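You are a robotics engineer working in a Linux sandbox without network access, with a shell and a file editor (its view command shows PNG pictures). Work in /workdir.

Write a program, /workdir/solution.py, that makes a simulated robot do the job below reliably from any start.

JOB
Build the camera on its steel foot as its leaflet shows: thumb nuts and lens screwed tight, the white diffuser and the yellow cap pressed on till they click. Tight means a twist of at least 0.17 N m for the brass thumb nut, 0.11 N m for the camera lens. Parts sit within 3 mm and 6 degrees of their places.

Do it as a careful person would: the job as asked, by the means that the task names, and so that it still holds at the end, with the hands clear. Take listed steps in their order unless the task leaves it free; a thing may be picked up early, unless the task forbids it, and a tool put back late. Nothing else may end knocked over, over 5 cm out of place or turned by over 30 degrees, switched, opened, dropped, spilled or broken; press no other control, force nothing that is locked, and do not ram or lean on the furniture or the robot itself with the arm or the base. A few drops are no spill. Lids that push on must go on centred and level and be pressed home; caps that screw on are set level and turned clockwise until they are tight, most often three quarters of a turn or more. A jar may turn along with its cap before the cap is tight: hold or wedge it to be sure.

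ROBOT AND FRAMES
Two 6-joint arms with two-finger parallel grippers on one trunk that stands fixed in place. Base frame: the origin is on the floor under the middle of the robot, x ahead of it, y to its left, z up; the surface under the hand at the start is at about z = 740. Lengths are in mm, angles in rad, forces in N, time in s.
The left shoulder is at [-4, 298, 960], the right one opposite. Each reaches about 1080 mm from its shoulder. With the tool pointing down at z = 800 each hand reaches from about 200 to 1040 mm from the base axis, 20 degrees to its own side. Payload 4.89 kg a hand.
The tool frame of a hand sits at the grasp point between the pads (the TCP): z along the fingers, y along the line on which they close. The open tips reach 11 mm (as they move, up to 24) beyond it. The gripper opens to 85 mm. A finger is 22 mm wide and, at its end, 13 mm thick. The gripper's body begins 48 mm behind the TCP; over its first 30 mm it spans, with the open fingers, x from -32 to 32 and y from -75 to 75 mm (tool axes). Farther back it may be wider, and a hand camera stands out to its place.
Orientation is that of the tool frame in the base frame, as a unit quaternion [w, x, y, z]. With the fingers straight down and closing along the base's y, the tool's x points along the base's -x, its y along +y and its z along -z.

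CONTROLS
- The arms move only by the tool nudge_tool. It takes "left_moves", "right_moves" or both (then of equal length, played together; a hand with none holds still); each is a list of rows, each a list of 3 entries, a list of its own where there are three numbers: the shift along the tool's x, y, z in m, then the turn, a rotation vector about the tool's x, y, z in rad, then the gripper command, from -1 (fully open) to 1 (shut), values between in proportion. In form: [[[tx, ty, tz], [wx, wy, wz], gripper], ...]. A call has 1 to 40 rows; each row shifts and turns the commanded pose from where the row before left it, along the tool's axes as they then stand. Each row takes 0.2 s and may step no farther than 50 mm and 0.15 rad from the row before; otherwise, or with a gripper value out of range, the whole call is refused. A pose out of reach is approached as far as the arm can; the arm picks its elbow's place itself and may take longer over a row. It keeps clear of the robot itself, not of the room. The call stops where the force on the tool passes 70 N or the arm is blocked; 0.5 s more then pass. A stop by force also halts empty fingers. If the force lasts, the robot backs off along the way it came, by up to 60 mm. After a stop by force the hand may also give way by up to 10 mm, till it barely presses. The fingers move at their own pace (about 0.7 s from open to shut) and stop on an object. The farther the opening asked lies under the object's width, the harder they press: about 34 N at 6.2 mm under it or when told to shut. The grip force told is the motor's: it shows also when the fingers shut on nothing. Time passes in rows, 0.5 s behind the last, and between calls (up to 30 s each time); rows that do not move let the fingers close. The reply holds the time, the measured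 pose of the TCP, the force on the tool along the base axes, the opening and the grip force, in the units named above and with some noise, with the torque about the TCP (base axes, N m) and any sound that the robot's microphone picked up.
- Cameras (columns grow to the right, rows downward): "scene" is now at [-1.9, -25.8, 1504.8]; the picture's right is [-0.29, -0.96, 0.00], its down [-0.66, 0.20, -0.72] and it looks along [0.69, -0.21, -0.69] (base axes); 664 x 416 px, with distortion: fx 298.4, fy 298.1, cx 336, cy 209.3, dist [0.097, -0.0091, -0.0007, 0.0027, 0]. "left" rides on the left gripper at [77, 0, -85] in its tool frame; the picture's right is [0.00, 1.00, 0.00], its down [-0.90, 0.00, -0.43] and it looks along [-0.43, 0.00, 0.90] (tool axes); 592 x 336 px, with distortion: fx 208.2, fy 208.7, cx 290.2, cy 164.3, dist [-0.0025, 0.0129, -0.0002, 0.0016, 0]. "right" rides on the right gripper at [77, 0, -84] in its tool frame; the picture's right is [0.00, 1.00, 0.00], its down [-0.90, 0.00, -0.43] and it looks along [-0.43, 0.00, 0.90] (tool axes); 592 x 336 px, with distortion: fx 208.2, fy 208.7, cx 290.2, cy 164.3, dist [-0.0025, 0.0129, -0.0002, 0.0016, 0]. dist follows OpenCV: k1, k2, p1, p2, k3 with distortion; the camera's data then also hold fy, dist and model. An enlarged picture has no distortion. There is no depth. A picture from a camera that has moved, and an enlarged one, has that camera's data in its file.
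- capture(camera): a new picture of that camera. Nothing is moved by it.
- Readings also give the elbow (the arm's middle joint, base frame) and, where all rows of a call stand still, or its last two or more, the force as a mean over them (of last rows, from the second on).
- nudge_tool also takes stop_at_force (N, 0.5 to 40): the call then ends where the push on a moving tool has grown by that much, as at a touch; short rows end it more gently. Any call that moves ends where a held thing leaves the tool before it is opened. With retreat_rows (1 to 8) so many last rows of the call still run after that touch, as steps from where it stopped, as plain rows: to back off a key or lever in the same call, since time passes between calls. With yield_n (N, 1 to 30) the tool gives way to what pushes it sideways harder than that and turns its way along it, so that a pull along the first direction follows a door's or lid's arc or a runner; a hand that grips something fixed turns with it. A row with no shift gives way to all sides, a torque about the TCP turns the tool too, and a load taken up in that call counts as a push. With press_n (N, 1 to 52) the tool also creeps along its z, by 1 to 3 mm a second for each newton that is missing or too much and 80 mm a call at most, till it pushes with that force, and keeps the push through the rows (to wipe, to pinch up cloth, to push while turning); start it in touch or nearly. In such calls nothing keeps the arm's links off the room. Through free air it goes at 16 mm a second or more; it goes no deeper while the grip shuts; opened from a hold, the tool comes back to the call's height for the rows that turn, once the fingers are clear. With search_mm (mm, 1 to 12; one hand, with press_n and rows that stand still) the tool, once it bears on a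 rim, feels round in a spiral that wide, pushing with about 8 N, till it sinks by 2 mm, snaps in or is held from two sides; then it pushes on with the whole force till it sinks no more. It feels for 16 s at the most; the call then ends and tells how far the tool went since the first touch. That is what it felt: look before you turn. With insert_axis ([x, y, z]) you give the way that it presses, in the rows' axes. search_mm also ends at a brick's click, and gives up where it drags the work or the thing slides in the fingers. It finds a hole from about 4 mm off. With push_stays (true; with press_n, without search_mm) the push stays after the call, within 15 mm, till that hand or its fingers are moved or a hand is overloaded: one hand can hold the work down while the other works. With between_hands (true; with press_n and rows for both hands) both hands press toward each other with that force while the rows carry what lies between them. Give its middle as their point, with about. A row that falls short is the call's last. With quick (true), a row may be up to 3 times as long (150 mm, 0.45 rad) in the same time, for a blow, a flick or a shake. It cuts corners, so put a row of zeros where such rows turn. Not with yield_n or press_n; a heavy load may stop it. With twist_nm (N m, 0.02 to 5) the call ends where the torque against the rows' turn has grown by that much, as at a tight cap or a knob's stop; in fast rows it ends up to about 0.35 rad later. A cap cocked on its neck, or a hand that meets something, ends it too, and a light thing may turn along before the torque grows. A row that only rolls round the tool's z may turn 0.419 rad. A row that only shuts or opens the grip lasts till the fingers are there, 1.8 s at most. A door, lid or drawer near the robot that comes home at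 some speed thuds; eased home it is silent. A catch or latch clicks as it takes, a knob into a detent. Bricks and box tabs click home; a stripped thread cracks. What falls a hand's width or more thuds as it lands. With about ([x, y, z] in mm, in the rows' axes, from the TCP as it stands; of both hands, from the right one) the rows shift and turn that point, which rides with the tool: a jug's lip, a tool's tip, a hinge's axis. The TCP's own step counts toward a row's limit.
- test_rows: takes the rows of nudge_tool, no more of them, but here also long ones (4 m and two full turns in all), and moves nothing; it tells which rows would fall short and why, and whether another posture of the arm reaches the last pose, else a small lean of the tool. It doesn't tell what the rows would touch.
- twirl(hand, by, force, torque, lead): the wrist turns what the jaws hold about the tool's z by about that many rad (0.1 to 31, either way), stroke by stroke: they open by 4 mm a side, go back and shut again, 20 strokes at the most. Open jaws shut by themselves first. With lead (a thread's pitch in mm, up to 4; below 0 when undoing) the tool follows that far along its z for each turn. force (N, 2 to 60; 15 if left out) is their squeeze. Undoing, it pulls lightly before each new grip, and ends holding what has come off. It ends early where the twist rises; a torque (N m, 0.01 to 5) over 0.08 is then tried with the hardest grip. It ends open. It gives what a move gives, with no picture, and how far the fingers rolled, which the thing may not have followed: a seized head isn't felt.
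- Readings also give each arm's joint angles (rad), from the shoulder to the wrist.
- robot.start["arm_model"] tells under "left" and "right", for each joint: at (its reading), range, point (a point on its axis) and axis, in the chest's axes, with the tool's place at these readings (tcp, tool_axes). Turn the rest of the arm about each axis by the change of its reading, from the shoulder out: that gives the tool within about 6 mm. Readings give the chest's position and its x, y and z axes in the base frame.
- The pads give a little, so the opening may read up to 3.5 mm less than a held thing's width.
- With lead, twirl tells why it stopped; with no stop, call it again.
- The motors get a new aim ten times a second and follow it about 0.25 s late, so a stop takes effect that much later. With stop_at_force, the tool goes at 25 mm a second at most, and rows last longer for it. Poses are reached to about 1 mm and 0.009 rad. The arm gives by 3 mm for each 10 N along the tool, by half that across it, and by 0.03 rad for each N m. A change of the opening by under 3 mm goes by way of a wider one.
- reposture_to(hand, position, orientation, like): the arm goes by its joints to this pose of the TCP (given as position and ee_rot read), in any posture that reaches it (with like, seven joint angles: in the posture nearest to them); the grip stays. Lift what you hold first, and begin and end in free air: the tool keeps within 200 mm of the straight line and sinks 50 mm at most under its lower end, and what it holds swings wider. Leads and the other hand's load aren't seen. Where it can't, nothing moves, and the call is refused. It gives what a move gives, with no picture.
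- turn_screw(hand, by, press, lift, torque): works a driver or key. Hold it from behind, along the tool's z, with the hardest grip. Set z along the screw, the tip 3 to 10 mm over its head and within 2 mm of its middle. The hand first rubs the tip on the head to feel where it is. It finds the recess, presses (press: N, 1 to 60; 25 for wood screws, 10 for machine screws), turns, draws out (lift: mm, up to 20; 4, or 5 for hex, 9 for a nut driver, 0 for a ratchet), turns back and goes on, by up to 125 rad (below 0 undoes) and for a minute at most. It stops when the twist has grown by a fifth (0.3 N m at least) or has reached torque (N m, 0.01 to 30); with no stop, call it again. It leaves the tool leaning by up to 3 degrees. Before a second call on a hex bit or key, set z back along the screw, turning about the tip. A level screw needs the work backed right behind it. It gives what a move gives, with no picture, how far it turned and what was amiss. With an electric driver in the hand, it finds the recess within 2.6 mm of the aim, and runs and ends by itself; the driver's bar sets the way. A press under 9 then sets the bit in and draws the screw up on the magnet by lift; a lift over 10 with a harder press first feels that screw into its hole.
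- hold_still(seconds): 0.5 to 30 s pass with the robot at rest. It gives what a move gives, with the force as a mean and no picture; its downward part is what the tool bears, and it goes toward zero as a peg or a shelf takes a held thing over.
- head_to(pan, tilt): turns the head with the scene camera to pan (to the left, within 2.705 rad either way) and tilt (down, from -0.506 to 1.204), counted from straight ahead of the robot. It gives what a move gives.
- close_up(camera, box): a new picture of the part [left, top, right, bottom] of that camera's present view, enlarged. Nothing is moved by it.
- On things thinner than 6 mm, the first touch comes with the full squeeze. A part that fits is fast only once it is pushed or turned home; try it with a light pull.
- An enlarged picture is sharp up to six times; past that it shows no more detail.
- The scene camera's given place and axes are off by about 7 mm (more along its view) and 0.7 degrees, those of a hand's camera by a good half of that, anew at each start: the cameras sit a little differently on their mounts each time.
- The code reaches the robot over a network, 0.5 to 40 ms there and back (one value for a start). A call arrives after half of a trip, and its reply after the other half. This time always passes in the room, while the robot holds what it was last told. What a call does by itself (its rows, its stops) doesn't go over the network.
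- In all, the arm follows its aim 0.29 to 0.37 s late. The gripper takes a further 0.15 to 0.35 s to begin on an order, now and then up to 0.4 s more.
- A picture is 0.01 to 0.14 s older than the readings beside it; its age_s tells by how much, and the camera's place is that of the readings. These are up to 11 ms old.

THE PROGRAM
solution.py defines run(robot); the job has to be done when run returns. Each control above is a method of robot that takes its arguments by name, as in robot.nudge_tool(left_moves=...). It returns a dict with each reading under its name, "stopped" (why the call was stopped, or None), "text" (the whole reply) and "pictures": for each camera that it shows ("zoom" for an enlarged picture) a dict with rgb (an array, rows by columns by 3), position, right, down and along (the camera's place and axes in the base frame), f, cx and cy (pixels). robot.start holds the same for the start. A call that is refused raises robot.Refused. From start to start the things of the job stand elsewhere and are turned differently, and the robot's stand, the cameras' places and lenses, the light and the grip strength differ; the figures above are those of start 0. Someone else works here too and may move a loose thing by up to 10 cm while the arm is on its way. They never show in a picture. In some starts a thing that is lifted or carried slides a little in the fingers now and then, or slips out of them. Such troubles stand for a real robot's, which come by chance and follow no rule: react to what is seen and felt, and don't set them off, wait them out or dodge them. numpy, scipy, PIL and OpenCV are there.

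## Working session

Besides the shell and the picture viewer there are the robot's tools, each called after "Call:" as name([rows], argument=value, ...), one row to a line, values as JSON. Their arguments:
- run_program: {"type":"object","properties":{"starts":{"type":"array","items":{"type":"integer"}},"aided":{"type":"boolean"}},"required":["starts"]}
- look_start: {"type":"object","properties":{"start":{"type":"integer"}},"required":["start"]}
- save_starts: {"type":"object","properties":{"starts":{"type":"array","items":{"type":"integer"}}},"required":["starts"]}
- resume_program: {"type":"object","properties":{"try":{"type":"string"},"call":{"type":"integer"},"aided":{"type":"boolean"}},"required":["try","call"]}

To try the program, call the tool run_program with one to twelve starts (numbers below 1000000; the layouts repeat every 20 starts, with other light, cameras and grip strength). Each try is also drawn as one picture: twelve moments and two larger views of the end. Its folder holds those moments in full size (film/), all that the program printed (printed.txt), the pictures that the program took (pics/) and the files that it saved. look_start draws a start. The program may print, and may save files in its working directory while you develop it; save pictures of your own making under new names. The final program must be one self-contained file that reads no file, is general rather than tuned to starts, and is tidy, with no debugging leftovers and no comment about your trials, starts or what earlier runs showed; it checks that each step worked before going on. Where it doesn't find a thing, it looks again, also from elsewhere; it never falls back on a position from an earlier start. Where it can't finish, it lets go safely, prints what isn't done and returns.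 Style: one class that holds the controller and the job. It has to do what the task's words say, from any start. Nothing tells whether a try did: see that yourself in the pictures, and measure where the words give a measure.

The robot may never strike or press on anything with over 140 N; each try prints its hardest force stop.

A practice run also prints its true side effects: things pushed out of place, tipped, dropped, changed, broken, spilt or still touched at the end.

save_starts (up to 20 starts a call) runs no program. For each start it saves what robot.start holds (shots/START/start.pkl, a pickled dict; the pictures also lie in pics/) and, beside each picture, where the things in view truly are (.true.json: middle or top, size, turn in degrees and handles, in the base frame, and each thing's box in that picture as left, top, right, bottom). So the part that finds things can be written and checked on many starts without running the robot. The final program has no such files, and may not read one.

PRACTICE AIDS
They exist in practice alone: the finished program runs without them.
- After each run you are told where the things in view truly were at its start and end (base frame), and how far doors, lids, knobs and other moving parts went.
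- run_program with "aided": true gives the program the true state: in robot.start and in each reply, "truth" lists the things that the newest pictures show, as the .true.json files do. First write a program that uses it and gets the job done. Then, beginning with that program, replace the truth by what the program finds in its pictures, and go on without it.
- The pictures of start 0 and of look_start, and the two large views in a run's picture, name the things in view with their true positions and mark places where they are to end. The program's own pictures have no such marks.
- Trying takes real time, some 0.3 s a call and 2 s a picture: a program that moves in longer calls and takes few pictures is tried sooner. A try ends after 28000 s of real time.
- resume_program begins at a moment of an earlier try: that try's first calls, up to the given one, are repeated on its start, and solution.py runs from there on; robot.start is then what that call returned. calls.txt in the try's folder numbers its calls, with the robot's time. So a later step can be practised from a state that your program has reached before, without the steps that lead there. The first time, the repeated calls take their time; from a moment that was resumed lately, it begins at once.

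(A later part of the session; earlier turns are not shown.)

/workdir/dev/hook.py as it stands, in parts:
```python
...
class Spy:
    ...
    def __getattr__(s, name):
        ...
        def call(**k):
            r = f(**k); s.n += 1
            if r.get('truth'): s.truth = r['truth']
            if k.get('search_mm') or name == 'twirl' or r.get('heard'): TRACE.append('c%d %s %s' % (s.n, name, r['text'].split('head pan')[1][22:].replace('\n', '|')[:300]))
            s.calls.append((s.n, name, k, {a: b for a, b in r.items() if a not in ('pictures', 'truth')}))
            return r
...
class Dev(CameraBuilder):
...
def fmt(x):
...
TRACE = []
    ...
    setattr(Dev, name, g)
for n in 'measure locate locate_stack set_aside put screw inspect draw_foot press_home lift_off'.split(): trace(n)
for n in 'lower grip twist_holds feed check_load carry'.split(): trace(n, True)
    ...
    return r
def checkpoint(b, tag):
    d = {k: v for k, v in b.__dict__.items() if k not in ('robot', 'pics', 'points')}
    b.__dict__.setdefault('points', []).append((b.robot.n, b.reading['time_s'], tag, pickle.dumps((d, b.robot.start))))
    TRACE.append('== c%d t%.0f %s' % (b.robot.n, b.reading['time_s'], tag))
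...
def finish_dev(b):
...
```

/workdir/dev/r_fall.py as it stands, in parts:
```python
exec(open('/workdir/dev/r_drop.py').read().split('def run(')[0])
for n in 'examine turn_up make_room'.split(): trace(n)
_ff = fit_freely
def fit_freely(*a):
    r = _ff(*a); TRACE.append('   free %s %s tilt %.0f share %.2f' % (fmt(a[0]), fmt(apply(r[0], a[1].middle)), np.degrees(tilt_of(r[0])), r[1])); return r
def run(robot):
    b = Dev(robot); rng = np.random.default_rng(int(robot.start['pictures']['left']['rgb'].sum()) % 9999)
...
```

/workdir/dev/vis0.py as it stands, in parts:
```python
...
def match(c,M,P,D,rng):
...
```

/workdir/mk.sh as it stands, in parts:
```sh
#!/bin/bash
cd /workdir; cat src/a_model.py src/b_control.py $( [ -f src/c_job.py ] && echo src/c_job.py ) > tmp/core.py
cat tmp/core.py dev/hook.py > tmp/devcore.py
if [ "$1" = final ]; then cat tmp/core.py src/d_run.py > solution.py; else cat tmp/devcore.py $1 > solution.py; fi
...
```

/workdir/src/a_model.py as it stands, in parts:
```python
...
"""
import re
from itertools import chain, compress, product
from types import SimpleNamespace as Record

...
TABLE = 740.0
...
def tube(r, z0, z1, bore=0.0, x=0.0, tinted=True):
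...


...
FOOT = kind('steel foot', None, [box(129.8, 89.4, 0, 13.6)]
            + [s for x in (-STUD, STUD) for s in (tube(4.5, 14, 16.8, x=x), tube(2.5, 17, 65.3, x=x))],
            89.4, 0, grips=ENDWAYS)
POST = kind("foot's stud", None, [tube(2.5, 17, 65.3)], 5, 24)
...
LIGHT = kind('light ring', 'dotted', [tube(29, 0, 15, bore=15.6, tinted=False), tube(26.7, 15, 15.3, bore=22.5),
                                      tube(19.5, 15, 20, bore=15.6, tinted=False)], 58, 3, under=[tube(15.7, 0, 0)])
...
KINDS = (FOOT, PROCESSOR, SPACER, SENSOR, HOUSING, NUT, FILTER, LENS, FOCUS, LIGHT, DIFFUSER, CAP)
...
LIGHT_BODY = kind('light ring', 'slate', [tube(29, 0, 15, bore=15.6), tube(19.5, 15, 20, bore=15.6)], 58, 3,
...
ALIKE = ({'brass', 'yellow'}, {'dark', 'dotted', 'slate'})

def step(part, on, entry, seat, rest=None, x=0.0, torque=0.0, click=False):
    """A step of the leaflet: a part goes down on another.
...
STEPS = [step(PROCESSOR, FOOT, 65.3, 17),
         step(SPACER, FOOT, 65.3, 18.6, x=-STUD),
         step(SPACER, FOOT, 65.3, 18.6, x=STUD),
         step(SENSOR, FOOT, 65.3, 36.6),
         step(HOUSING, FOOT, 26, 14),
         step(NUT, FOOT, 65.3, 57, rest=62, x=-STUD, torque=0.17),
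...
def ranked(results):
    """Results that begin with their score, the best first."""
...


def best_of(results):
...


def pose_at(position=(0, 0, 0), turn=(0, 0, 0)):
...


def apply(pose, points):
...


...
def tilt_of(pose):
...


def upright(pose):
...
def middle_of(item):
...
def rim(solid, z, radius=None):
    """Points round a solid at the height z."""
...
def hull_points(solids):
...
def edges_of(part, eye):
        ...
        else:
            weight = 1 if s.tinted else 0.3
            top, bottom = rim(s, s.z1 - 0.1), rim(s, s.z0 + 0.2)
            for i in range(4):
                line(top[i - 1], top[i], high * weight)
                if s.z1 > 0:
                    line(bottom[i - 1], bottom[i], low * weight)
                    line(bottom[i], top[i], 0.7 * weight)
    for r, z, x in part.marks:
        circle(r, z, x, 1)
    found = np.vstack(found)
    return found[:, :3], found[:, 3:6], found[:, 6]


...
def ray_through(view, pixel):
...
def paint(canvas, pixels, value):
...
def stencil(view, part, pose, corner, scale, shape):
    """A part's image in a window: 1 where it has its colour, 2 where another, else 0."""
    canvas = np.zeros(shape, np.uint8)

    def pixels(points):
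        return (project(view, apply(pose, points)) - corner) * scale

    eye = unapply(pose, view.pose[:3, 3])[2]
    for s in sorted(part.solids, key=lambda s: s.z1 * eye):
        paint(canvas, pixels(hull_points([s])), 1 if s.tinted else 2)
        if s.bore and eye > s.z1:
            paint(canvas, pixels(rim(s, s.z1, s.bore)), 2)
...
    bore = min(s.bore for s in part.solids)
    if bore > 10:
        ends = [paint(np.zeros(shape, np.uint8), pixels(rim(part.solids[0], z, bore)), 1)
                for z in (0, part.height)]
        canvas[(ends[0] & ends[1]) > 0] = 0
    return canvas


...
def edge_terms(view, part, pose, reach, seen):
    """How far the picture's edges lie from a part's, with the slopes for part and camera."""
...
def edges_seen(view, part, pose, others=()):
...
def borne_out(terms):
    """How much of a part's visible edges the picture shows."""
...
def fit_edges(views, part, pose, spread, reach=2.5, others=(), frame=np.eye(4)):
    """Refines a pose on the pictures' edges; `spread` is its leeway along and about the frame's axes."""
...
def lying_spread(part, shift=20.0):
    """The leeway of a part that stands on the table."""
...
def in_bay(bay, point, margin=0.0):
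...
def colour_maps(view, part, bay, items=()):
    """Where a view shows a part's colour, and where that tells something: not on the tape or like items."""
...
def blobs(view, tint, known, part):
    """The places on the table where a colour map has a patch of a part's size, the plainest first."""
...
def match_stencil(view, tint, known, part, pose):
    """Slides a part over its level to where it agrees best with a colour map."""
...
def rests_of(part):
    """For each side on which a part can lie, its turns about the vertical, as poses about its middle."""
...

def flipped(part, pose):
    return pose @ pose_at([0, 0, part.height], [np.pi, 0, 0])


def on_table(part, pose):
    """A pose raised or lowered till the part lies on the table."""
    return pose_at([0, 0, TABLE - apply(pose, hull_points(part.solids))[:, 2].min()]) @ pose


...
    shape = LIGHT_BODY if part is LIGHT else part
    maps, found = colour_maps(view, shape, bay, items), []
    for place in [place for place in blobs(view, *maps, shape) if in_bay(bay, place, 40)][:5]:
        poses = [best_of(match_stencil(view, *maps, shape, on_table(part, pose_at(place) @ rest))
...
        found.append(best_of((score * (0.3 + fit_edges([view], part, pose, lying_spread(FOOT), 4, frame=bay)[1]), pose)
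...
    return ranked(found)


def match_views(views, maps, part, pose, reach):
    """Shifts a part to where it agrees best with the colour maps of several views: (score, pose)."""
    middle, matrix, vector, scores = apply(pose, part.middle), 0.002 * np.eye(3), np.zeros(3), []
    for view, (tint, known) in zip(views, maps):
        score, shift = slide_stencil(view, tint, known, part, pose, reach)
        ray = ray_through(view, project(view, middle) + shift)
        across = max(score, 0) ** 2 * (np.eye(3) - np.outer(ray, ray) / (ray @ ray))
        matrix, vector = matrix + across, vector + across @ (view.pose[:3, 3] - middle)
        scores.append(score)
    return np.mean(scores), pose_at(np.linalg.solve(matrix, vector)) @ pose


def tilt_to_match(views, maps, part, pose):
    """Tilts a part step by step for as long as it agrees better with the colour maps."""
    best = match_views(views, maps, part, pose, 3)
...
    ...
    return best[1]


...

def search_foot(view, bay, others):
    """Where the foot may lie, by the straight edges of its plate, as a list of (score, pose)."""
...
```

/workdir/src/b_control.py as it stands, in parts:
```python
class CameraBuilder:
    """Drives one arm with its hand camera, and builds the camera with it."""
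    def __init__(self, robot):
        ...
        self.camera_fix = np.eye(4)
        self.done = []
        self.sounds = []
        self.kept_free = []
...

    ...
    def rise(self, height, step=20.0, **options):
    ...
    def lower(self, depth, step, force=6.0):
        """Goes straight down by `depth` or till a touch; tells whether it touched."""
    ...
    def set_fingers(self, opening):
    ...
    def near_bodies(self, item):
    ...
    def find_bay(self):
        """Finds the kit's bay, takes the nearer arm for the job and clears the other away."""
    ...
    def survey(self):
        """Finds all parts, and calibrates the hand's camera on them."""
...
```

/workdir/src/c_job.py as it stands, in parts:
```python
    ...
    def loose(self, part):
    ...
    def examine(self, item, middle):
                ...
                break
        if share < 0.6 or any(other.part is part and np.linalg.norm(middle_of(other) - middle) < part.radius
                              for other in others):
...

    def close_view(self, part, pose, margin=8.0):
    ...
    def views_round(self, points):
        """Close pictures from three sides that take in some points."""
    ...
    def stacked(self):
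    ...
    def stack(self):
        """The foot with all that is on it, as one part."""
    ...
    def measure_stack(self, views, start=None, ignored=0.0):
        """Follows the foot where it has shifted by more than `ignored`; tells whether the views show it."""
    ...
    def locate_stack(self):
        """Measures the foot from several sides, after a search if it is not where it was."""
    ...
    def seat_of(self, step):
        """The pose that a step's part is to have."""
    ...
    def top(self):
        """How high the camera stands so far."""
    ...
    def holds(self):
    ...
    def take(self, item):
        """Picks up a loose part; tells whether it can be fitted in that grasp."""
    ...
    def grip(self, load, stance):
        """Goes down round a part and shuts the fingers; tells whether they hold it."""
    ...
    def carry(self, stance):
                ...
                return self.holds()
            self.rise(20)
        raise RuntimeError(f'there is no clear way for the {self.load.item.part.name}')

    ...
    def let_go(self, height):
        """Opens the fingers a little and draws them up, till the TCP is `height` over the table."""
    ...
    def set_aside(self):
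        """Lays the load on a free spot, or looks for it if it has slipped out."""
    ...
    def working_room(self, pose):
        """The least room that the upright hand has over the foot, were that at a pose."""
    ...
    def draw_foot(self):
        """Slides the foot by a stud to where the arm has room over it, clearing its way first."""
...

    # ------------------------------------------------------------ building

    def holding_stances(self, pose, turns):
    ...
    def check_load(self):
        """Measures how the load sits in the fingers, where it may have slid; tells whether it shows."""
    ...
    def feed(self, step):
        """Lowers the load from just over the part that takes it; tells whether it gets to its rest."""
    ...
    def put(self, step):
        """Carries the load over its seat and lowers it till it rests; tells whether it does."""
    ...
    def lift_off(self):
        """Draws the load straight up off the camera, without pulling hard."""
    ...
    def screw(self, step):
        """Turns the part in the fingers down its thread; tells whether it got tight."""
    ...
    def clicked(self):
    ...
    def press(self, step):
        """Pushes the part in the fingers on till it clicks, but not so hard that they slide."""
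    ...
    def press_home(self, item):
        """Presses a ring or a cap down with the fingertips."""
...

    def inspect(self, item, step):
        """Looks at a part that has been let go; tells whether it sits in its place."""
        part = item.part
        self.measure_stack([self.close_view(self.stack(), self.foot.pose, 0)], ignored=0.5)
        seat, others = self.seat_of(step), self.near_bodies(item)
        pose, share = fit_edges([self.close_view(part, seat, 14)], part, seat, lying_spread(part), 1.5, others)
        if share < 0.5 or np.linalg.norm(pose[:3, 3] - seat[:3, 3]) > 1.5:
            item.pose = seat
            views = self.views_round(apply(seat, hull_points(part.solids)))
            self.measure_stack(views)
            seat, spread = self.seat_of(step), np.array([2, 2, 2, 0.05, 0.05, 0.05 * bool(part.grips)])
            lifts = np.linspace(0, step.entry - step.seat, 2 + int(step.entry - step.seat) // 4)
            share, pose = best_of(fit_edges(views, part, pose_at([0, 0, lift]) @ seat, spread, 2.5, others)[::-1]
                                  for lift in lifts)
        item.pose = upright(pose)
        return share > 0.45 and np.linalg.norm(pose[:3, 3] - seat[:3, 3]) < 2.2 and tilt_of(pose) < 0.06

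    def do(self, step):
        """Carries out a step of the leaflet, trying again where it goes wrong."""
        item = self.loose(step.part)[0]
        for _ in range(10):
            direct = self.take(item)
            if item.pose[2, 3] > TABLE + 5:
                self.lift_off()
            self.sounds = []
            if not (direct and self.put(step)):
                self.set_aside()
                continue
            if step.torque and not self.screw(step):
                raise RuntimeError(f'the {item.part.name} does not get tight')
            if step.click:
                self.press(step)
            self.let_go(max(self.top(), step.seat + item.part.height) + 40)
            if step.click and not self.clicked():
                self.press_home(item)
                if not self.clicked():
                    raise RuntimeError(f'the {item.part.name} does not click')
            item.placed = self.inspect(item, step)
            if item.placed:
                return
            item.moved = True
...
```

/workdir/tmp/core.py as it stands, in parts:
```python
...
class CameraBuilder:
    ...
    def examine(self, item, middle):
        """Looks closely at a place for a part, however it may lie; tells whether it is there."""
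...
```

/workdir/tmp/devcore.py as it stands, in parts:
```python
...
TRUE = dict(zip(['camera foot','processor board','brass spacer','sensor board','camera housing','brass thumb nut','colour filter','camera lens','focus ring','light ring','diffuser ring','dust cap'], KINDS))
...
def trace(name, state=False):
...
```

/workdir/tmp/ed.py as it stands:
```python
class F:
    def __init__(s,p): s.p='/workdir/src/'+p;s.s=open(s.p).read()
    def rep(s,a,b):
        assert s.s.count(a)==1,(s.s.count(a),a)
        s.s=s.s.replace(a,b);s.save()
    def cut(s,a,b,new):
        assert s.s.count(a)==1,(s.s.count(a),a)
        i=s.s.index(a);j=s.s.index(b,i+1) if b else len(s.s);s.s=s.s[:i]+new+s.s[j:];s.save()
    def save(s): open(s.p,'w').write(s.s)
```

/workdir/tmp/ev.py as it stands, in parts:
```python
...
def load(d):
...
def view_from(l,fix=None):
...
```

View /workdir/tmp/m.png

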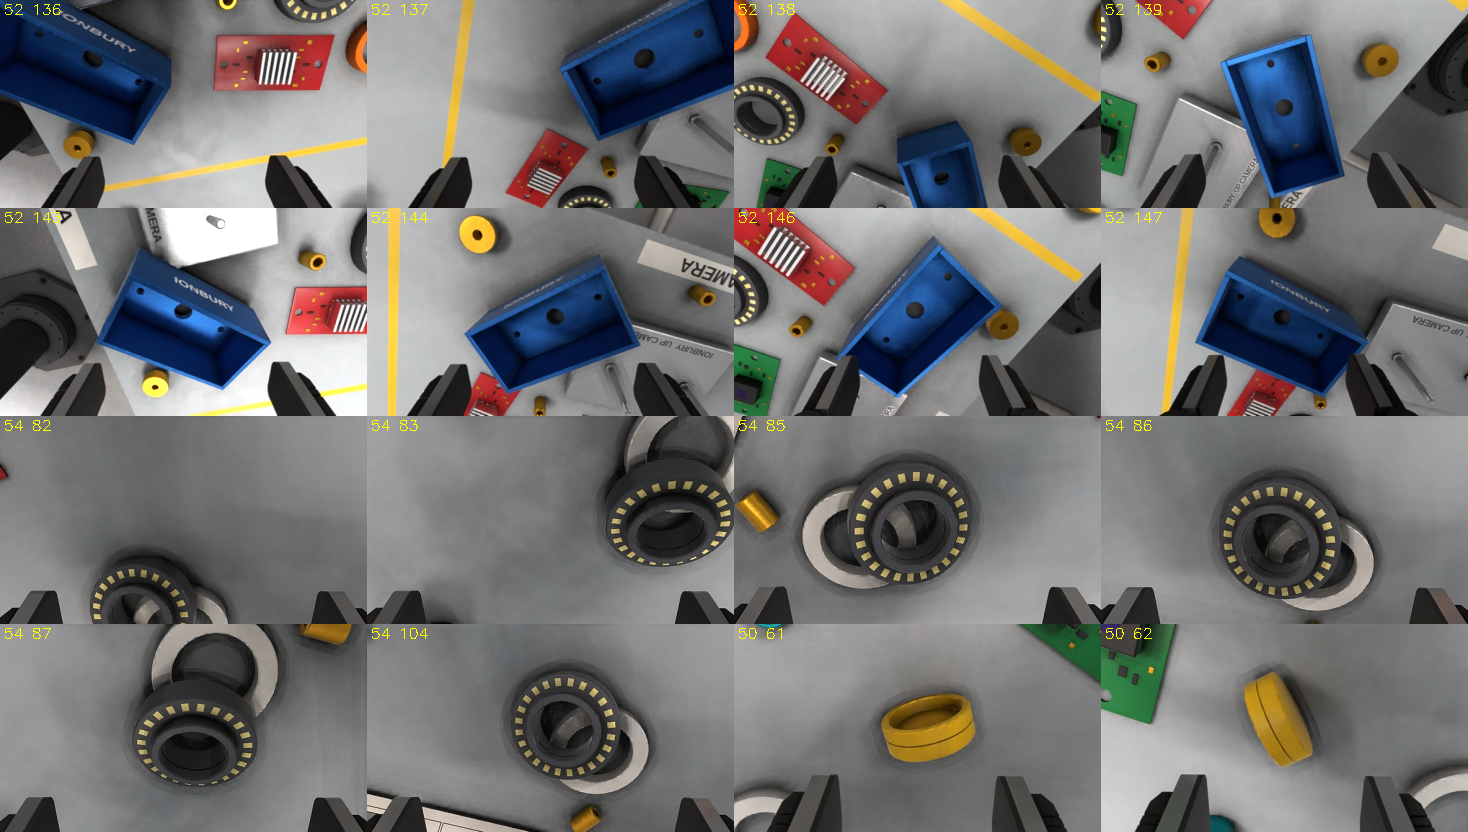

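```bash
cd /workdir/tmp; cat > p6.py <<'E'
from ed import F
f=F('a_model.py')
f.rep('''    for hollow in part.under if eye < 0 else [tube(0.85 * r, z, z, x=x) for r, z, x in part.marks if eye > z]:
        paint(canvas, pixels(rim(hollow, hollow.z1)), 2)
''','''    for r, z, x in part.marks:
        if eye > z:
            paint(canvas, pixels(rim(tube(0.85 * r, z, z, x=x), z)), 2)
''')
f.rep('''def flipped(part, pose):
    return pose @ pose_at([0, 0, part.height], [np.pi, 0, 0])
''','''def flipped(part, pose):
    """The pose that has a part's body in the same place, but the other way up."""
    return pose @ pose_at([0, 0, part.solids[0].z0 + part.solids[0].z1], [np.pi, 0, 0])


def tilted(part, pose, angle):
    """A pose turned either way about each of the part's axes that matter."""
    return [pose @ pose_at(part.middle, way * axis) @ pose_at(-part.middle)
            for axis in np.eye(3)[:3 if part.grips else 2] for way in (-angle, angle)]
''')
f.cut("def search_fallen(","def match_views",'''def looks_of(part):
    """The light ring is known by its lamps or, where they do not show, by its body."""
    return [LIGHT, LIGHT_BODY] if part is LIGHT else [part]


def search_fallen(view, part, bay, items):
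    """Where a part may lie on any of its sides, as a list of (score, pose); `items` are known to be others."""
    found = []
    for look in looks_of(part):
        maps = colour_maps(view, look, bay, items)
        for place in [place for place in blobs(view, *maps, look) if in_bay(bay, place, 60)][:5]:
            poses = [best_of(match_stencil(view, *maps, look, on_table(part, pose_at(place) @ rest))
                             for rest in rests[::2]) for rests in rests_of(part)]
            found.append(best_of((score * (0.3 + fit_edges([view], part, pose, lying_spread(FOOT), 4)[1]), pose)
                                 for score, pose in poses))
    return ranked(found)


''')
f.rep("fit_edges([view], part, pose, lying_spread(FOOT), 4)[1]","fit_edges([view], part, pose, lying_spread(FOOT), 4)[1]")
f.rep("# The light ring is known by its lamps; where they may not show, by its body.\n","")
f.rep('''3,
                  under=LIGHT.under)''','3)')
f.cut("def tilt_to_match(","def search_foot",'''def coloured_poses(views, maps, part, middle):
    """Poses near a point, for each of a part's sides, in which it agrees with the colour maps."""
    middle = apply(match_views(views, maps, part, pose_at(middle - part.middle), 35)[1], part.middle)
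    found = []
    for rests in rests_of(part):
        poses = ranked(match_views(views, maps, part, pose_at(middle) @ rest, 0.6 * part.size) for rest in rests)
        poses = [match_views(views, maps, part, pose, 3) for _, pose in poses[:2]]
        best = poses[0]
        for angle in (0.25, 0.25, 0.25, 0.12, 0.12, 0.06):
            best = best_of([best] + [match_views(views, maps, part, pose, 3) for pose in tilted(part, best[1], angle)])
        found += [pose for _, pose in poses] + [on_table(part, poses[0][1]), best[1]]
    return found


def fit_freely(views, part, middle, bay, items):
    """A part's pose, however it lies near a point, from close views; and how well they bear it out."""
    looks = [([colour_maps(view, look, bay, items) for view in views], look) for look in looks_of(part)]
    others = [(item.part.solids, item.pose, 0.5) for item in items
              if np.linalg.norm(item.pose[:2, 3] - middle[:2]) < item.part.radius + part.size + 50]
    spread = np.array([5, 5, 5, 0.2, 0.2, 0.2 * bool(part.grips)])

    def fit(pose):
        pose, share = fit_edges(views, part, pose, spread, 1.5 + 0.08 * part.size, others, pose)
        terms = [edge_terms(view, part, pose, 0.6, edges_seen(view, part, pose, others)) for view in views]
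        surplus = sum(borne_out(some) - 0.45 * some.weight.sum() for some in terms if some)
        colour = max(0.05, *(match_views(views, *look, pose, 0)[0] for look in looks))
        return surplus * colour ** np.sign(surplus), pose, share * min(1.0, colour / 0.25)

    best = best_of(fit(pose) for look in looks for pose in coloured_poses(views, *look, middle))
    for _ in range(3):
        before, pose, share = best
        starts = [flipped(part, pose), pose] + (tilted(part, pose, 0.2) if 0.25 < share < 0.85 else [])
        best = best_of([best] + [fit(pose) for pose in starts])
        if best[0] < before + 5:
            break
    _, pose, share = best
    return flipped(part, pose) if part.reversible and pose[2, 2] < 0 else pose, share


''')
E
python3 p6.py; ../mk.sh dev/r_fall.py; cat > t_free2.py <<'E'
"""re-run all examine view triples of a run"""
import os;os.environ['OMP_NUM_THREADS']='1'
from ev import *
import multiprocessing as mp
cv2.setNumThreads(1)
def cases(pat):
    out=[]
    for d in sorted(glob.glob('/workdir/runs/%s*'%pat)):
        L,k=load(d);cur=None;lines=open(d+'/trace.txt').read().split('\n')
        for n,line in enumerate(lines):
            m=re.match(r'   free \[(.*?)\] \[(.*?)\] tilt (\d+) share (\S+)',line)
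            if m:
                e=next(l for l in lines[n:] if 'examine(' in l);name=re.search(r'examine\((.*?)@<(.*?)>',e)
                out.append(Record(L=L,d=d,idx=[int(x[1:]) for x in m.group(1).split(',')],part=[p for p in KINDS if p.name==name.group(1)][0],old=(int(m.group(3)),float(m.group(4)))))
    return out
def one(i):
    c=C[i];L=c.L;vs=[view_from(L[j]) for j in c.idx];l=L[c.idx[0]]
    A=np.zeros((3,3));b=np.zeros(3)
    for v in vs:
        r=ray_through(v,v.size/2);P=np.eye(3)-np.outer(r,r)/(r@r);A+=P;b+=P@v.pose[:3,3]
    mid=np.linalg.solve(A,b)
    T=[t for j in c.idx for t in L[j]['truth'] if TRUE.get(t['name']) is c.part];t=min(T,key=lambda t:np.linalg.norm(t['centre']-mid)) if T else None
    its=[Record(part=KINDS[ki],pose=p,placed=pl) for ki,p,pl in l['items'] if ki>=0]
    same=[x for x in its if x.part is c.part];alltrue=[np.array(u['centre']) for u in T if u['centre']!=t['centre']]
    me=max(same,key=lambda x:min([np.linalg.norm(middle_of(x)-u) for u in alltrue] or [-np.linalg.norm(middle_of(x)-mid)]))
    t0=time.time();p,share=fit_freely(vs,c.part,mid,l['bay'],[x for x in its if x is not me])
    off=np.linalg.norm(t['centre']-mid) if t else 999;tilt=np.degrees(tilt_of(p));d=np.linalg.norm(t['centre']-apply(p,c.part.middle)) if t else 999
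    e=abs(tilt-t['tilt']) if t else 0;e=min(e,abs(180-tilt-t['tilt'])) if t and c.part.reversible else e
    good=d<2.5 and e<4
    return dict(s='%d %s %s %s off %.0f old %s new %.0f %.2f true %s d %.1f %.0fs'%(i,c.d[-2:],c.idx[0],c.part.name,off,c.old,tilt,share,t and t['tilt'],d,time.time()-t0),good=good,share=share,off=off,axis=p[:3,2])
C=cases(sys.argv[1])
if __name__=='__main__':
    idx=[int(a) for a in sys.argv[2].split(',')] if len(sys.argv)>2 else range(len(C))
    with mp.Pool(2) as P: R=P.map(one,idx,1)
    for r in R:
        if len(sys.argv)>2 or (r['good'] and r['share']<.75) or (not r['good'] and (r['share']>.4 or r['off']<35)) or ' 61 ' in r['s']: print('ok ' if r['good'] else 'BAD',r['s'],r['axis'])
    print(len(R),sum(r['good'] for r in R))
E
export OMP_NUM_THREADS=1 OPENBLAS_NUM_THREADS=1; time python3 t_free2.py 018
```

```text
ok  12 50 61 dust cap off 5 old (90, 0.82) new 91 0.89 true 90 d 1.1 5s [ 0.01  1.   -0.01]
ok  25 52 29 light ring off 3 old (90, 0.71) new 90 0.71 true 90 d 0.8 23s [ 0.01  1.   -0.01]
BAD 33 52 57 lens off 824 old (176, 0.02) new 137 0.47 true 95 d 763.6 9s [-0.57  0.37 -0.73]
BAD 34 52 61 lens off 814 old (178, 0.31) new 163 0.42 true 95 d 747.8 12s [-0.11  0.28 -0.95]
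BAD 40 52 83 lens off 811 old (177, 0.31) new 160 0.47 true 95 d 771.5 13s [-0.11  0.32 -0.94]
BAD 41 52 86 lens off 755 old (157, 0.36) new 161 0.40 true 95 d 764.7 11s [-0.1  -0.31 -0.94]
BAD 44 52 96 lens off 766 old (176, 0.58) new 175 0.49 true 95 d 717.0 9s [-0.09  0.01 -1.  ]
BAD 45 52 99 lens off 712 old (178, 0.59) new 177 0.52 true 95 d 715.6 8s [ 0.05  0.01 -1.  ]
BAD 51 52 121 lens off 811 old (178, 0.28) new 153 0.44 true 95 d 752.6 13s [ 0.13  0.43 -0.89]
BAD 92 54 82 light ring off 57 old (176, 0.32) new 7 0.48 true 16 d 8.3 14s [-0.06  0.1   0.99]
BAD 96 54 97 light ring off 310 old (175, 0.04) new 66 0.46 true 16 d 306.7 18s [-0.85  0.33  0.4 ]
BAD 99 54 114 light ring off 223 old (177, 0.08) new 88 0.56 true 16 d 221.3 15s [0.09 1.   0.03]
ok  113 57 67 housing off 61 old (172, 0.97) new 172 0.97 true 172 d 0.7 15s [ 0.    0.14 -0.99]
BAD 117 57 81 sensor board off 113 old (174, 0.91) new 41 0.45 true 174 d 21.0 10s [-0.66 -0.02  0.75]
126 85
real	8m41.854s
user	16m31.946s
sys	0m2.227s
```

```bash
cd /workdir/tmp; cat > p7.py <<'E'
from ed import F
f=F('c_job.py')
f.rep("if share < 0.6 or any(","if share < 0.62 or any(")
f.cut("    def inspect(",None,'''    def inspect(self, item, step):
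        """Looks at a part that has been let go; tells whether it sits in its place."""
        part = item.part
        self.measure_stack([self.close_view(self.stack(), self.foot.pose, 0)], ignored=0.5)
        seat, others = self.seat_of(step), self.near_bodies(item)
        pose, share = fit_edges([self.close_view(part, seat, 14)], part, seat, lying_spread(part), 1.5, others)
        if share < 0.5 or np.linalg.norm(pose[:3, 3] - seat[:3, 3]) > 1.5:
            item.pose = seat
            views = self.views_round(apply(seat, hull_points(part.solids)))
            self.measure_stack(views)
            seat, spread = self.seat_of(step), np.array([2, 2, 2, 0.05, 0.05, 0.05 * bool(part.grips)])
            lifts = np.linspace(0, step.entry - step.seat, 2 + int(step.entry - step.seat) // 4)
            share, pose = best_of(fit_edges(views, part, pose_at([0, 0, lift]) @ seat, spread, 2.5, others)[::-1]
                                  for lift in lifts)
        item.pose = upright(pose)
        return share > 0.45 and np.linalg.norm(pose[:3, 3] - seat[:3, 3]) < 2.2 and tilt_of(pose) < 0.06

    def fasten(self, item, step):
        """Screws or presses on the part that rests in its place, as the step asks, and lets go of it."""
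        if step.torque and not self.screw(step):
            raise RuntimeError(f'the {item.part.name} does not get tight')
        if step.click:
            self.press(step)
        self.let_go(max(self.top(), step.seat + item.part.height) + 40)
        for _ in range(2):
            if step.click and not self.clicked():
                self.press_home(item)
        if step.click and not self.clicked():
            raise RuntimeError(f'the {item.part.name} does not click')

    def do(self, step):
        """Carries out a step of the leaflet, trying again where it goes wrong."""
        item = self.loose(step.part)[0]
        for _ in range(12):
            if len(self.stacked()) == 1:
                self.make_working_room()
            direct = self.take(item)
            if item.pose[2, 3] > TABLE + 5:
                self.lift_off()
            self.sounds = []
            if not (direct and self.put(step)):
                self.set_aside()
                continue
            self.fasten(item, step)
            item.placed = self.inspect(item, step)
            if item.placed:
                return
            if step.torque or step.click:
                break
            item.moved = True
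        raise RuntimeError(f'the {item.part.name} does not go into its place')

    def withdraw(self):
        """Sets down what is in the fingers, lets go and takes the hand clear."""
        with suppress(RuntimeError, self.robot.Refused):
            if self.holds() and self.load.item.part is not POST:
                self.set_aside()
        with suppress(self.robot.Refused):
            if self.holds():
                self.lower(self.held_height + 10, 2, 4)
            self.set_fingers(self.gap + 9)
            self.rise(max(TABLE + 220 - self.aim[2, 3], 0), stop_at_force=15)

    def build(self):
        """Does the whole job, and tells what is left where it cannot."""
        left = list(STEPS)
        try:
            self.find_bay()
            self.survey()
            self.locate_stack()
            while left:
                self.do(left[0])
                left.pop(0)
            print('The camera is built.')
        except (RuntimeError, self.robot.Refused) as trouble:
            print(f'Stopped: {trouble}. Not fitted: {", ".join(step.part.name for step in left)}.')
        finally:
            self.withdraw()
''')
f.rep('''    # ------------------------------------------------------------ building
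''','''    def make_working_room(self):
        for _ in range(6):
            if self.working_room(self.foot.pose) > 4:
                return
            self.draw_foot()
        raise RuntimeError('the steel foot lies where the arm has no room')

    # ------------------------------------------------------------ building
''')
f.rep('''            self.rise(20)
        raise RuntimeError(f'there is no clear way''','''            self.rise(20)
        raise RuntimeError(f'there is no clear way''')
f=F('a_model.py')
f.rep("import re\n","import re\nfrom contextlib import suppress\n")
f=F('b_control.py')
f.rep("        self.done = []\n","")
E
python3 p7.py; cat > ../src/d_run.py <<'E'


def run(robot):
    CameraBuilder(robot).build()
E
cd ..; python3 - <<'E'
s=open('dev/hook.py').read()
s=s.replace("for n in 'measure locate","Dev.prepare = lambda self: (self.find_bay(), self.survey(), self.locate_stack())\nfor n in 'examine turn_up make_room measure locate")
s=s.replace("def checkpoint(","""_ff = fit_freely
def fit_freely(*a):
    r = _ff(*a); TRACE.append('   free %s %s tilt %.0f share %.2f' % (fmt(a[0]), fmt(apply(r[0], a[1].middle)), np.degrees(tilt_of(r[0])), r[1])); return r
def checkpoint(""")
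s=s.replace("if r.get('truth'): s.truth","if 'left the tool' in str(r['stopped']): TRACE.append('c%d SLIP at %s t%.0f %s' % (s.n, r[[a for a in k if 'moves' in a][0][:-6] + '_position'] if name == 'nudge_tool' else name, r['time_s'], r['stopped'][:20]))\n            if r.get('truth'): s.truth")
open('dev/hook.py','w').write(s)
s=open('dev/r_fall.py').read()
i=s.index("for n in 'examine");j=s.index('def run(');open('dev/r_fall.py','w').write(s[:i]+s[j:])
E
cat > dev/r_all.py <<'E'
_do = Dev.do
def do(self, step):
    checkpoint(self, [i for i, s in enumerate(STEPS) if s is step][0]); return _do(self, step)
Dev.do = do
def run(robot):
    b = Dev(robot)
    try: b.build()
    except Exception: print(traceback.format_exc()[-500:]); TRACE.append(traceback.format_exc())
    finish_dev(b)
E
./mk.sh dev/r_all.py; cd tmp; export OMP_NUM_THREADS=1 OPENBLAS_NUM_THREADS=1; python3 t_plan.py 0 2 11; cat > sm.sh <<'E'
#!/bin/bash
# summary of notable trace lines of a run
for d in /workdir/runs/$1*; do echo "--- $(basename $d) $(tail -1 $d/printed.txt | cut -c1-150)"; awk '/^== /{st=$NF} /SLIP|   free|search|sank|feed.*False|put.*False|inspect.*False|press_home|draw_foot|make_room|lift_off|grip.*False|check_load.*False|measure\(.*False|pop|crack|Error|70 N|blocked/{print st": "$0}' $d/trace.txt | cut -c1-${2:-150} | head -${3:-14}; done
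E
chmod +x sm.sh
```

```text
0 4  15
2 4  17
11 5 foot'(-0.3) foot [ 95. 249.   0.] 19
```

Call:
run_program(starts=[60,63,64,66,67,69,75,78], aided=true)

```text
start 60: the program ran to its end; ended at 1225 s after 457 calls; force stops 0; side effects: none; picture: runs/019_start60/film.png
truly, at the start (base frame, mm): camera foot middle [806.0, -177.0, 773.0], turned -147.0 degrees; processor board middle [1054.0, -184.0, 748.0], turned 135.0 degrees; brass spacer middle [554.0, -286.0, 749.0], turned 6.0 degrees; brass spacer middle [565.0, -403.0, 749.0], turned 143.0 degrees; sensor board middle [874.0, -258.0, 747.0], turned -126.0 degrees; camera housing middle [700.0, -447.0, 764.0], turned 118.0 degrees; colour filter middle [591.0, -249.0, 747.0], turned 29.0 degrees; focus ring middle [941.0, -189.0, 746.0], turned 110.0 degrees; light ring middle [957.0, -298.0, 750.0], turned -163.0 degrees; brass thumb nut middle [843.0, -4.0, 747.0], turned -153.0 degrees; brass thumb nut middle [636.0, -344.0, 747.0], turned -130.0 degrees; camera lens middle [683.0, -281.0, 772.0], turned -165.0 degrees; diffuser ring middle [882.0, -398.0, 744.0], turned -125.0 degrees; dust cap middle [787.0, -356.0, 746.0], turned -13.0 degrees; red lead middle [436.0, -496.0, 743.0]; blue lead middle [493.0, -439.0, 743.0]
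truly, at the end (base frame, mm): camera foot middle [805.0, -177.0, 773.0], turned -150.0 degrees; processor board middle [805.0, -177.0, 765.0], turned 30.0 degrees; brass spacer middle [837.0, -158.0, 768.0], turned 7.0 degrees; brass spacer middle [773.0, -195.0, 768.0], turned 142.0 degrees; sensor board middle [805.0, -176.0, 784.0], turned -150.0 degrees; camera housing middle [806.0, -177.0, 778.0], turned 30.0 degrees; colour filter middle [805.0, -177.0, 804.0], turned 40.0 degrees; focus ring middle [806.0, -177.0, 827.0], turned 111.0 degrees; light ring middle [806.0, -176.0, 843.0], turned -156.0 degrees; brass thumb nut middle [773.0, -195.0, 804.0], turned -168.0 degrees; brass thumb nut middle [837.0, -158.0, 804.0], turned -165.0 degrees; camera lens middle [806.0, -177.0, 830.0], turned -164.0 degrees; diffuser ring middle [806.0, -176.0, 852.0], turned -126.0 degrees; dust cap middle [806.0, -177.0, 863.0], turned -14.0 degrees; camera leaflet middle [1038.0, -473.0, 873.0], turned -136.0 degrees; blue plug middle [575.0, -497.0, 746.0], turned -135.0 degrees
The camera is built.

start 63: the program ran to its end; ended at 526 s after 210 calls; force stops 0; side effects: none; picture: runs/019_start63/film.png
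truly, at the start (base frame, mm): camera foot middle [604.0, 493.0, 773.0], turned -100.0 degrees; processor board middle [699.0, 663.0, 748.0], turned -70.0 degrees; brass spacer middle [693.0, 267.0, 749.0], turned -164.0 degrees; brass spacer middle [751.0, 555.0, 749.0], turned -76.0 degrees; sensor board middle [702.0, 472.0, 747.0], turned -94.0 degrees; camera housing middle [596.0, 324.0, 764.0], turned 151.0 degrees; colour filter middle [635.0, 205.0, 747.0], turned 144.0 degrees; focus ring middle [832.0, 659.0, 746.0], turned -13.0 degrees; light ring middle [541.0, 657.0, 750.0], turned -102.0 degrees; brass thumb nut middle [701.0, 581.0, 747.0], turned -13.0 degrees; brass thumb nut middle [802.0, 564.0, 747.0], turned 79.0 degrees; camera lens middle [612.0, 615.0, 772.0], turned -97.0 degrees; diffuser ring middle [788.0, 449.0, 744.0], turned 159.0 degrees; dust cap middle [796.0, 227.0, 746.0], turned -45.0 degrees; red lead middle [609.0, 58.0, 743.0]; yellow lead middle [610.0, -22.0, 743.0]
truly, at the end (base frame, mm): camera foot middle [609.0, 489.0, 773.0], turned -108.0 degrees; processor board middle [609.0, 489.0, 765.0], turned -108.0 degrees; brass spacer middle [597.0, 454.0, 768.0], turned -85.0 degrees; sensor board middle [609.0, 489.0, 784.0], turned -108.0 degrees; camera housing middle [608.0, 488.0, 778.0], turned 72.0 degrees; colour filter middle [635.0, 205.0, 747.0], turned 144.0 degrees; focus ring middle [832.0, 659.0, 746.0], turned -13.0 degrees; light ring middle [541.0, 657.0, 750.0], turned -102.0 degrees; brass thumb nut middle [597.0, 453.0, 804.0], turned -51.0 degrees; brass thumb nut middle [802.0, 564.0, 747.0], turned 79.0 degrees; camera lens middle [612.0, 615.0, 772.0], turned -97.0 degrees; diffuser ring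 middle [788.0, 449.0, 744.0], turned 159.0 degrees; dust cap middle [796.0, 227.0, 746.0], turned -45.0 degrees; blue plug middle [708.0, 155.0, 746.0], turned -90.0 degrees; blue lead middle [610.0, 138.0, 743.0]; blue plug middle [708.0, 121.0, 746.0], turned -90.0 degrees
Stopped: the thumb nut does not go into its place. Not fitted: thumb nut, thumb nut, colour filter, lens, focus ring, light ring, diffuser, dust cap.

start 64: the program ran to its end; ended at 1202 s after 475 calls; force stops 0; side effects: none; picture: runs/019_start64/film.png
truly, at the start (base frame, mm): camera foot middle [604.0, 429.0, 773.0], turned -153.0 degrees; processor board middle [849.0, 620.0, 748.0], turned 122.0 degrees; brass spacer middle [890.0, 354.0, 749.0], turned -57.0 degrees; brass spacer middle [733.0, 216.0, 749.0], turned 100.0 degrees; sensor board middle [761.0, 454.0, 747.0], turned -84.0 degrees; camera housing middle [747.0, 316.0, 764.0], turned -94.0 degrees; colour filter middle [863.0, 208.0, 747.0], turned 28.0 degrees; focus ring middle [674.0, 552.0, 746.0], turned -175.0 degrees; light ring middle [760.0, 564.0, 750.0], turned -87.0 degrees; brass thumb nut middle [600.0, 574.0, 747.0], turned -7.0 degrees; brass thumb nut middle [630.0, 633.0, 747.0], turned -83.0 degrees; camera lens middle [704.0, 636.0, 772.0], turned 155.0 degrees; diffuser ring middle [610.0, 262.0, 744.0], turned -46.0 degrees; dust cap middle [853.0, 446.0, 746.0], turned 91.0 degrees; red lead middle [609.0, 8.0, 743.0]; blue lead middle [610.0, 88.0, 743.0]
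truly, at the end (base frame, mm): camera foot middle [603.0, 429.0, 773.0], turned -154.0 degrees; processor board middle [603.0, 429.0, 765.0], turned -154.0 degrees; brass spacer middle [570.0, 413.0, 768.0], turned -57.0 degrees; sensor board middle [603.0, 429.0, 784.0], turned -154.0 degrees; camera housing middle [602.0, 429.0, 778.0], turned -154.0 degrees; focus ring middle [602.0, 429.0, 827.0], turned 111.0 degrees; light ring middle [602.0, 429.0, 843.0], turned -90.0 degrees; brass thumb nut middle [570.0, 413.0, 804.0], turned -15.0 degrees; brass thumb nut middle [636.0, 445.0, 804.0], turned -135.0 degrees; camera lens middle [602.0, 429.0, 830.0], turned 152.0 degrees; diffuser ring middle [602.0, 429.0, 852.0], turned -50.0 degrees; dust cap middle [602.0, 429.0, 863.0], turned 87.0 degrees; blue plug middle [708.0, 105.0, 746.0], turned -90.0 degrees; blue lead middle [610.0, 88.0, 743.0]; blue plug middle [708.0, 71.0, 746.0], turned -90.0 degrees; camera leaflet middle [1022.0, 435.0, 873.0], turned -90.0 degrees
The camera is built.

start 66: the program ran to its end; ended at 1142 s after 435 calls; force stops 0; side effects: none; picture: runs/019_start66/film.png
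truly, at the start (base frame, mm): camera foot middle [574.0, 502.0, 773.0], turned -94.0 degrees; processor board middle [645.0, 687.0, 748.0], turned 178.0 degrees; brass spacer middle [555.0, 268.0, 749.0], turned -102.0 degrees; brass spacer middle [587.0, 335.0, 749.0], turned -125.0 degrees; sensor board middle [810.0, 659.0, 747.0], turned -59.0 degrees; camera housing middle [688.0, 407.0, 764.0], turned -92.0 degrees; colour filter middle [705.0, 228.0, 747.0], turned -174.0 degrees; focus ring middle [548.0, 641.0, 746.0], turned -70.0 degrees; light ring middle [710.0, 590.0, 750.0], turned -57.0 degrees; brass thumb nut middle [584.0, 385.0, 747.0], turned 65.0 degrees; brass thumb nut middle [508.0, 358.0, 747.0], turned -83.0 degrees; camera lens middle [825.0, 573.0, 772.0], turned -178.0 degrees; diffuser ring middle [789.0, 397.0, 744.0], turned 0.0 degrees; dust cap middle [503.0, 260.0, 746.0], turned 39.0 degrees; red lead middle [559.0, 58.0, 743.0]; blue lead middle [560.0, 138.0, 743.0]
truly, at the end (base frame, mm): camera foot middle [573.0, 501.0, 773.0], turned -94.0 degrees; processor board middle [573.0, 502.0, 765.0], turned -94.0 degrees; brass spacer middle [576.0, 539.0, 768.0], turned -87.0 degrees; brass spacer middle [570.0, 465.0, 768.0], turned -129.0 degrees; sensor board middle [573.0, 501.0, 784.0], turned -94.0 degrees; camera housing middle [574.0, 501.0, 778.0], turned -94.0 degrees; colour filter middle [574.0, 501.0, 804.0], turned 161.0 degrees; focus ring middle [574.0, 501.0, 827.0], turned -75.0 degrees; light ring middle [574.0, 501.0, 843.0], turned -74.0 degrees; brass thumb nut middle [570.0, 464.0, 804.0], turned 33.0 degrees; brass thumb nut middle [576.0, 538.0, 804.0], turned -121.0 degrees; camera lens middle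 [574.0, 501.0, 830.0], turned -178.0 degrees; diffuser ring middle [574.0, 501.0, 852.0], turned -4.0 degrees; dust cap middle [574.0, 501.0, 863.0], turned 35.0 degrees; camera leaflet middle [972.0, 485.0, 873.0], turned -90.0 degrees; blue plug middle [658.0, 155.0, 746.0], turned -90.0 degrees
The camera is built.

start 67: the program ran to its end; ended at 1108 s after 451 calls; force stops 0; side effects: none; picture: runs/019_start67/film.png
truly, at the start (base frame, mm): camera foot middle [750.0, -237.0, 773.0], turned 43.0 degrees; processor board middle [967.0, -281.0, 748.0], turned 20.0 degrees; brass spacer middle [721.0, -434.0, 749.0], turned 37.0 degrees; brass spacer middle [853.0, -292.0, 749.0], turned 78.0 degrees; sensor board middle [939.0, -187.0, 747.0], turned -137.0 degrees; camera housing middle [851.0, -412.0, 764.0], turned -27.0 degrees; colour filter middle [804.0, -74.0, 747.0], turned -179.0 degrees; focus ring middle [906.0, -10.0, 746.0], turned 53.0 degrees; light ring middle [681.0, -376.0, 750.0], turned -70.0 degrees; brass thumb nut middle [1072.0, -197.0, 747.0], turned -60.0 degrees; brass thumb nut middle [857.0, -146.0, 747.0], turned -41.0 degrees; camera lens middle [743.0, -105.0, 772.0], turned 159.0 degrees; diffuser ring middle [659.0, -167.0, 744.0], turned -175.0 degrees; dust cap middle [925.0, -110.0, 746.0], turned 124.0 degrees; blue plug middle [610.0, -461.0, 746.0], turned -135.0 degrees; blue plug middle [586.0, -486.0, 746.0], turned -135.0 degrees
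truly, at the end (base frame, mm): camera foot middle [748.0, -237.0, 773.0], turned 43.0 degrees; processor board middle [749.0, -237.0, 765.0], turned 43.0 degrees; brass spacer middle [775.0, -212.0, 768.0], turned 39.0 degrees; brass spacer middle [721.0, -262.0, 768.0], turned 80.0 degrees; sensor board middle [748.0, -237.0, 784.0], turned -137.0 degrees; camera housing middle [749.0, -237.0, 778.0], turned 42.0 degrees; colour filter middle [748.0, -237.0, 804.0], turned -176.0 degrees; focus ring middle [749.0, -237.0, 827.0], turned 36.0 degrees; light ring middle [749.0, -237.0, 843.0], turned -68.0 degrees; brass thumb nut middle [775.0, -212.0, 804.0], turned -50.0 degrees; brass thumb nut middle [721.0, -262.0, 804.0], turned -68.0 degrees; camera lens middle [749.0, -237.0, 830.0], turned 162.0 degrees; diffuser ring middle [749.0, -237.0, 852.0], turned -177.0 degrees; dust cap middle [748.0, -237.0, 863.0], turned 128.0 degrees; blue plug middle [610.0, -461.0, 746.0], turned -135.0 degrees; blue lead middle [529.0, -404.0, 743.0]
The camera is built.

start 69: the program ran to its end; ended at 1190 s after 458 calls; force stops 0; side effects: none; picture: runs/019_start69/film.png
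truly, at the start (base frame, mm): camera foot middle [568.0, 351.0, 773.0], turned 163.0 degrees; processor board middle [544.0, 563.0, 748.0], turned 109.0 degrees; brass spacer middle [723.0, 217.0, 749.0], turned -29.0 degrees; brass spacer middle [743.0, 362.0, 749.0], turned 125.0 degrees; sensor board middle [622.0, 516.0, 747.0], turned -89.0 degrees; camera housing middle [540.0, 138.0, 764.0], turned 13.0 degrees; colour filter middle [830.0, 264.0, 747.0], turned 39.0 degrees; focus ring middle [829.0, 554.0, 746.0], turned 150.0 degrees; light ring middle [702.0, 158.0, 750.0], turned 85.0 degrees; brass thumb nut middle [564.0, 479.0, 747.0], turned 114.0 degrees; brass thumb nut middle [827.0, 485.0, 747.0], turned -19.0 degrees; camera lens middle [764.0, 543.0, 772.0], turned -178.0 degrees; diffuser ring middle [798.0, 408.0, 744.0], turned -176.0 degrees; dust cap middle [782.0, 167.0, 746.0], turned -35.0 degrees; blue lead middle [560.0, 39.0, 743.0]; red lead middle [559.0, -42.0, 743.0]
truly, at the end (base frame, mm): camera foot middle [567.0, 352.0, 773.0], turned 163.0 degrees; processor board middle [568.0, 351.0, 765.0], turned 163.0 degrees; brass spacer middle [602.0, 341.0, 768.0], turned -56.0 degrees; sensor board middle [568.0, 351.0, 784.0], turned -17.0 degrees; camera housing middle [568.0, 351.0, 778.0], turned -17.0 degrees; focus ring middle [568.0, 351.0, 827.0], turned 112.0 degrees; light ring middle [568.0, 351.0, 843.0], turned 97.0 degrees; brass thumb nut middle [602.0, 340.0, 804.0], turned 86.0 degrees; brass thumb nut middle [532.0, 363.0, 804.0], turned -60.0 degrees; camera lens middle [568.0, 351.0, 830.0], turned -173.0 degrees; diffuser ring middle [568.0, 351.0, 852.0], turned -173.0 degrees; dust cap middle [568.0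, 351.0, 863.0], turned -33.0 degrees; blue plug middle [658.0, 56.0, 746.0], turned -90.0 degrees; blue lead middle [560.0, 39.0, 743.0]; blue plug middle [658.0, 21.0, 746.0], turned -90.0 degrees; camera leaflet middle [978.0, 385.0, 873.0], turned -91.0 degrees
The camera is built.

start 75: the program ran to its end; ended at 1550 s after 610 calls; force stops 0; side effects: none; picture: runs/019_start75/film.png
truly, at the start (base frame, mm): camera foot middle [828.0, -198.0, 773.0], turned 139.0 degrees; processor board middle [821.0, 1.0, 748.0], turned -133.0 degrees; brass spacer middle [747.0, -101.0, 749.0], turned -146.0 degrees; brass spacer middle [808.0, -433.0, 749.0], turned 146.0 degrees; sensor board middle [617.0, -341.0, 747.0], turned -111.0 degrees; camera housing middle [733.0, -482.0, 764.0], turned -4.0 degrees; colour filter middle [690.0, -150.0, 747.0], turned -58.0 degrees; focus ring middle [937.0, -241.0, 746.0], turned -45.0 degrees; light ring middle [1065.0, -249.0, 750.0], turned -135.0 degrees; brass thumb nut middle [688.0, -262.0, 747.0], turned -166.0 degrees; brass thumb nut middle [969.0, -89.0, 747.0], turned -107.0 degrees; camera lens middle [934.0, -141.0, 772.0], turned 176.0 degrees; diffuser ring middle [906.0, -318.0, 744.0], turned -128.0 degrees; dust cap middle [764.0, -285.0, 746.0], turned -127.0 degrees; blue plug middle [575.0, -497.0, 746.0], turned -135.0 degrees; blue plug middle [550.0, -522.0, 746.0], turned -135.0 degrees
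truly, at the end (base frame, mm): camera foot middle [827.0, -198.0, 773.0], turned 131.0 degrees; processor board middle [827.0, -198.0, 765.0], turned 132.0 degrees; brass spacer middle [803.0, -171.0, 768.0], turned -161.0 degrees; brass spacer middle [852.0, -226.0, 768.0], turned 118.0 degrees; sensor board middle [827.0, -198.0, 784.0], turned -48.0 degrees; camera housing middle [827.0, -198.0, 778.0], turned -48.0 degrees; colour filter middle [828.0, -198.0, 804.0], turned -66.0 degrees; light ring middle [828.0, -198.0, 843.0], turned 117.0 degrees; brass thumb nut middle [803.0, -170.0, 804.0], turned 156.0 degrees; brass thumb nut middle [852.0, -226.0, 804.0], turned 89.0 degrees; camera lens middle [827.0, -198.0, 830.0], turned 171.0 degrees; diffuser ring middle [828.0, -198.0, 852.0], turned -127.0 degrees; dust cap middle [827.0, -198.0, 863.0], turned -125.0 degrees; camera leaflet middle [1020.0, -495.0, 873.0], turned -135.0 degrees; blue plug middle [575.0, -497.0, 746.0], turned -135.0 degrees
The camera is built.

start 78: the program ran to its end; ended at 1089 s after 438 calls; force stops 0; side effects: none; picture: runs/019_start78/film.png
truly, at the start (base frame, mm): camera foot middle [631.0, 316.0, 773.0], turned 101.0 degrees; processor board middle [743.0, 517.0, 748.0], turned 77.0 degrees; brass spacer middle [644.0, 116.0, 749.0], turned 26.0 degrees; brass spacer middle [616.0, 199.0, 749.0], turned -74.0 degrees; sensor board middle [850.0, 515.0, 747.0], turned 14.0 degrees; camera housing middle [737.0, 101.0, 764.0], turned 22.0 degrees; colour filter middle [895.0, 259.0, 747.0], turned 97.0 degrees; focus ring middle [865.0, 365.0, 746.0], turned 145.0 degrees; light ring middle [643.0, 524.0, 750.0], turned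 -178.0 degrees; brass thumb nut middle [676.0, 182.0, 747.0], turned -76.0 degrees; brass thumb nut middle [806.0, 265.0, 747.0], turned -103.0 degrees; camera lens middle [545.0, 191.0, 772.0], turned 147.0 degrees; diffuser ring middle [781.0, 354.0, 744.0], turned 27.0 degrees; dust cap middle [797.0, 205.0, 746.0], turned 38.0 degrees; blue lead middle [610.0, -12.0, 743.0]; red lead middle [609.0, -92.0, 743.0]
truly, at the end (base frame, mm): camera foot middle [629.0, 316.0, 773.0], turned 98.0 degrees; processor board middle [629.0, 316.0, 765.0], turned 98.0 degrees; brass spacer middle [624.0, 352.0, 768.0], turned 24.0 degrees; brass spacer middle [634.0, 279.0, 768.0], turned -95.0 degrees; sensor board middle [629.0, 315.0, 784.0], turned 98.0 degrees; camera housing middle [629.0, 316.0, 778.0], turned 98.0 degrees; colour filter middle [628.0, 315.0, 804.0], turned 45.0 degrees; focus ring middle [629.0, 316.0, 827.0], turned 143.0 degrees; light ring middle [628.0, 316.0, 843.0], turned -180.0 degrees; brass thumb nut middle [624.0, 353.0, 804.0], turned -113.0 degrees; brass thumb nut middle [634.0, 279.0, 804.0], turned -136.0 degrees; camera lens middle [629.0, 316.0, 830.0], turned 147.0 degrees; diffuser ring middle [628.0, 316.0, 852.0], turned 25.0 degrees; dust cap middle [628.0, 316.0, 863.0], turned 36.0 degrees; blue plug middle [708.0, 5.0, 746.0], turned -90.0 degrees; blue lead middle [610.0, -12.0, 743.0]
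The camera is built.
```

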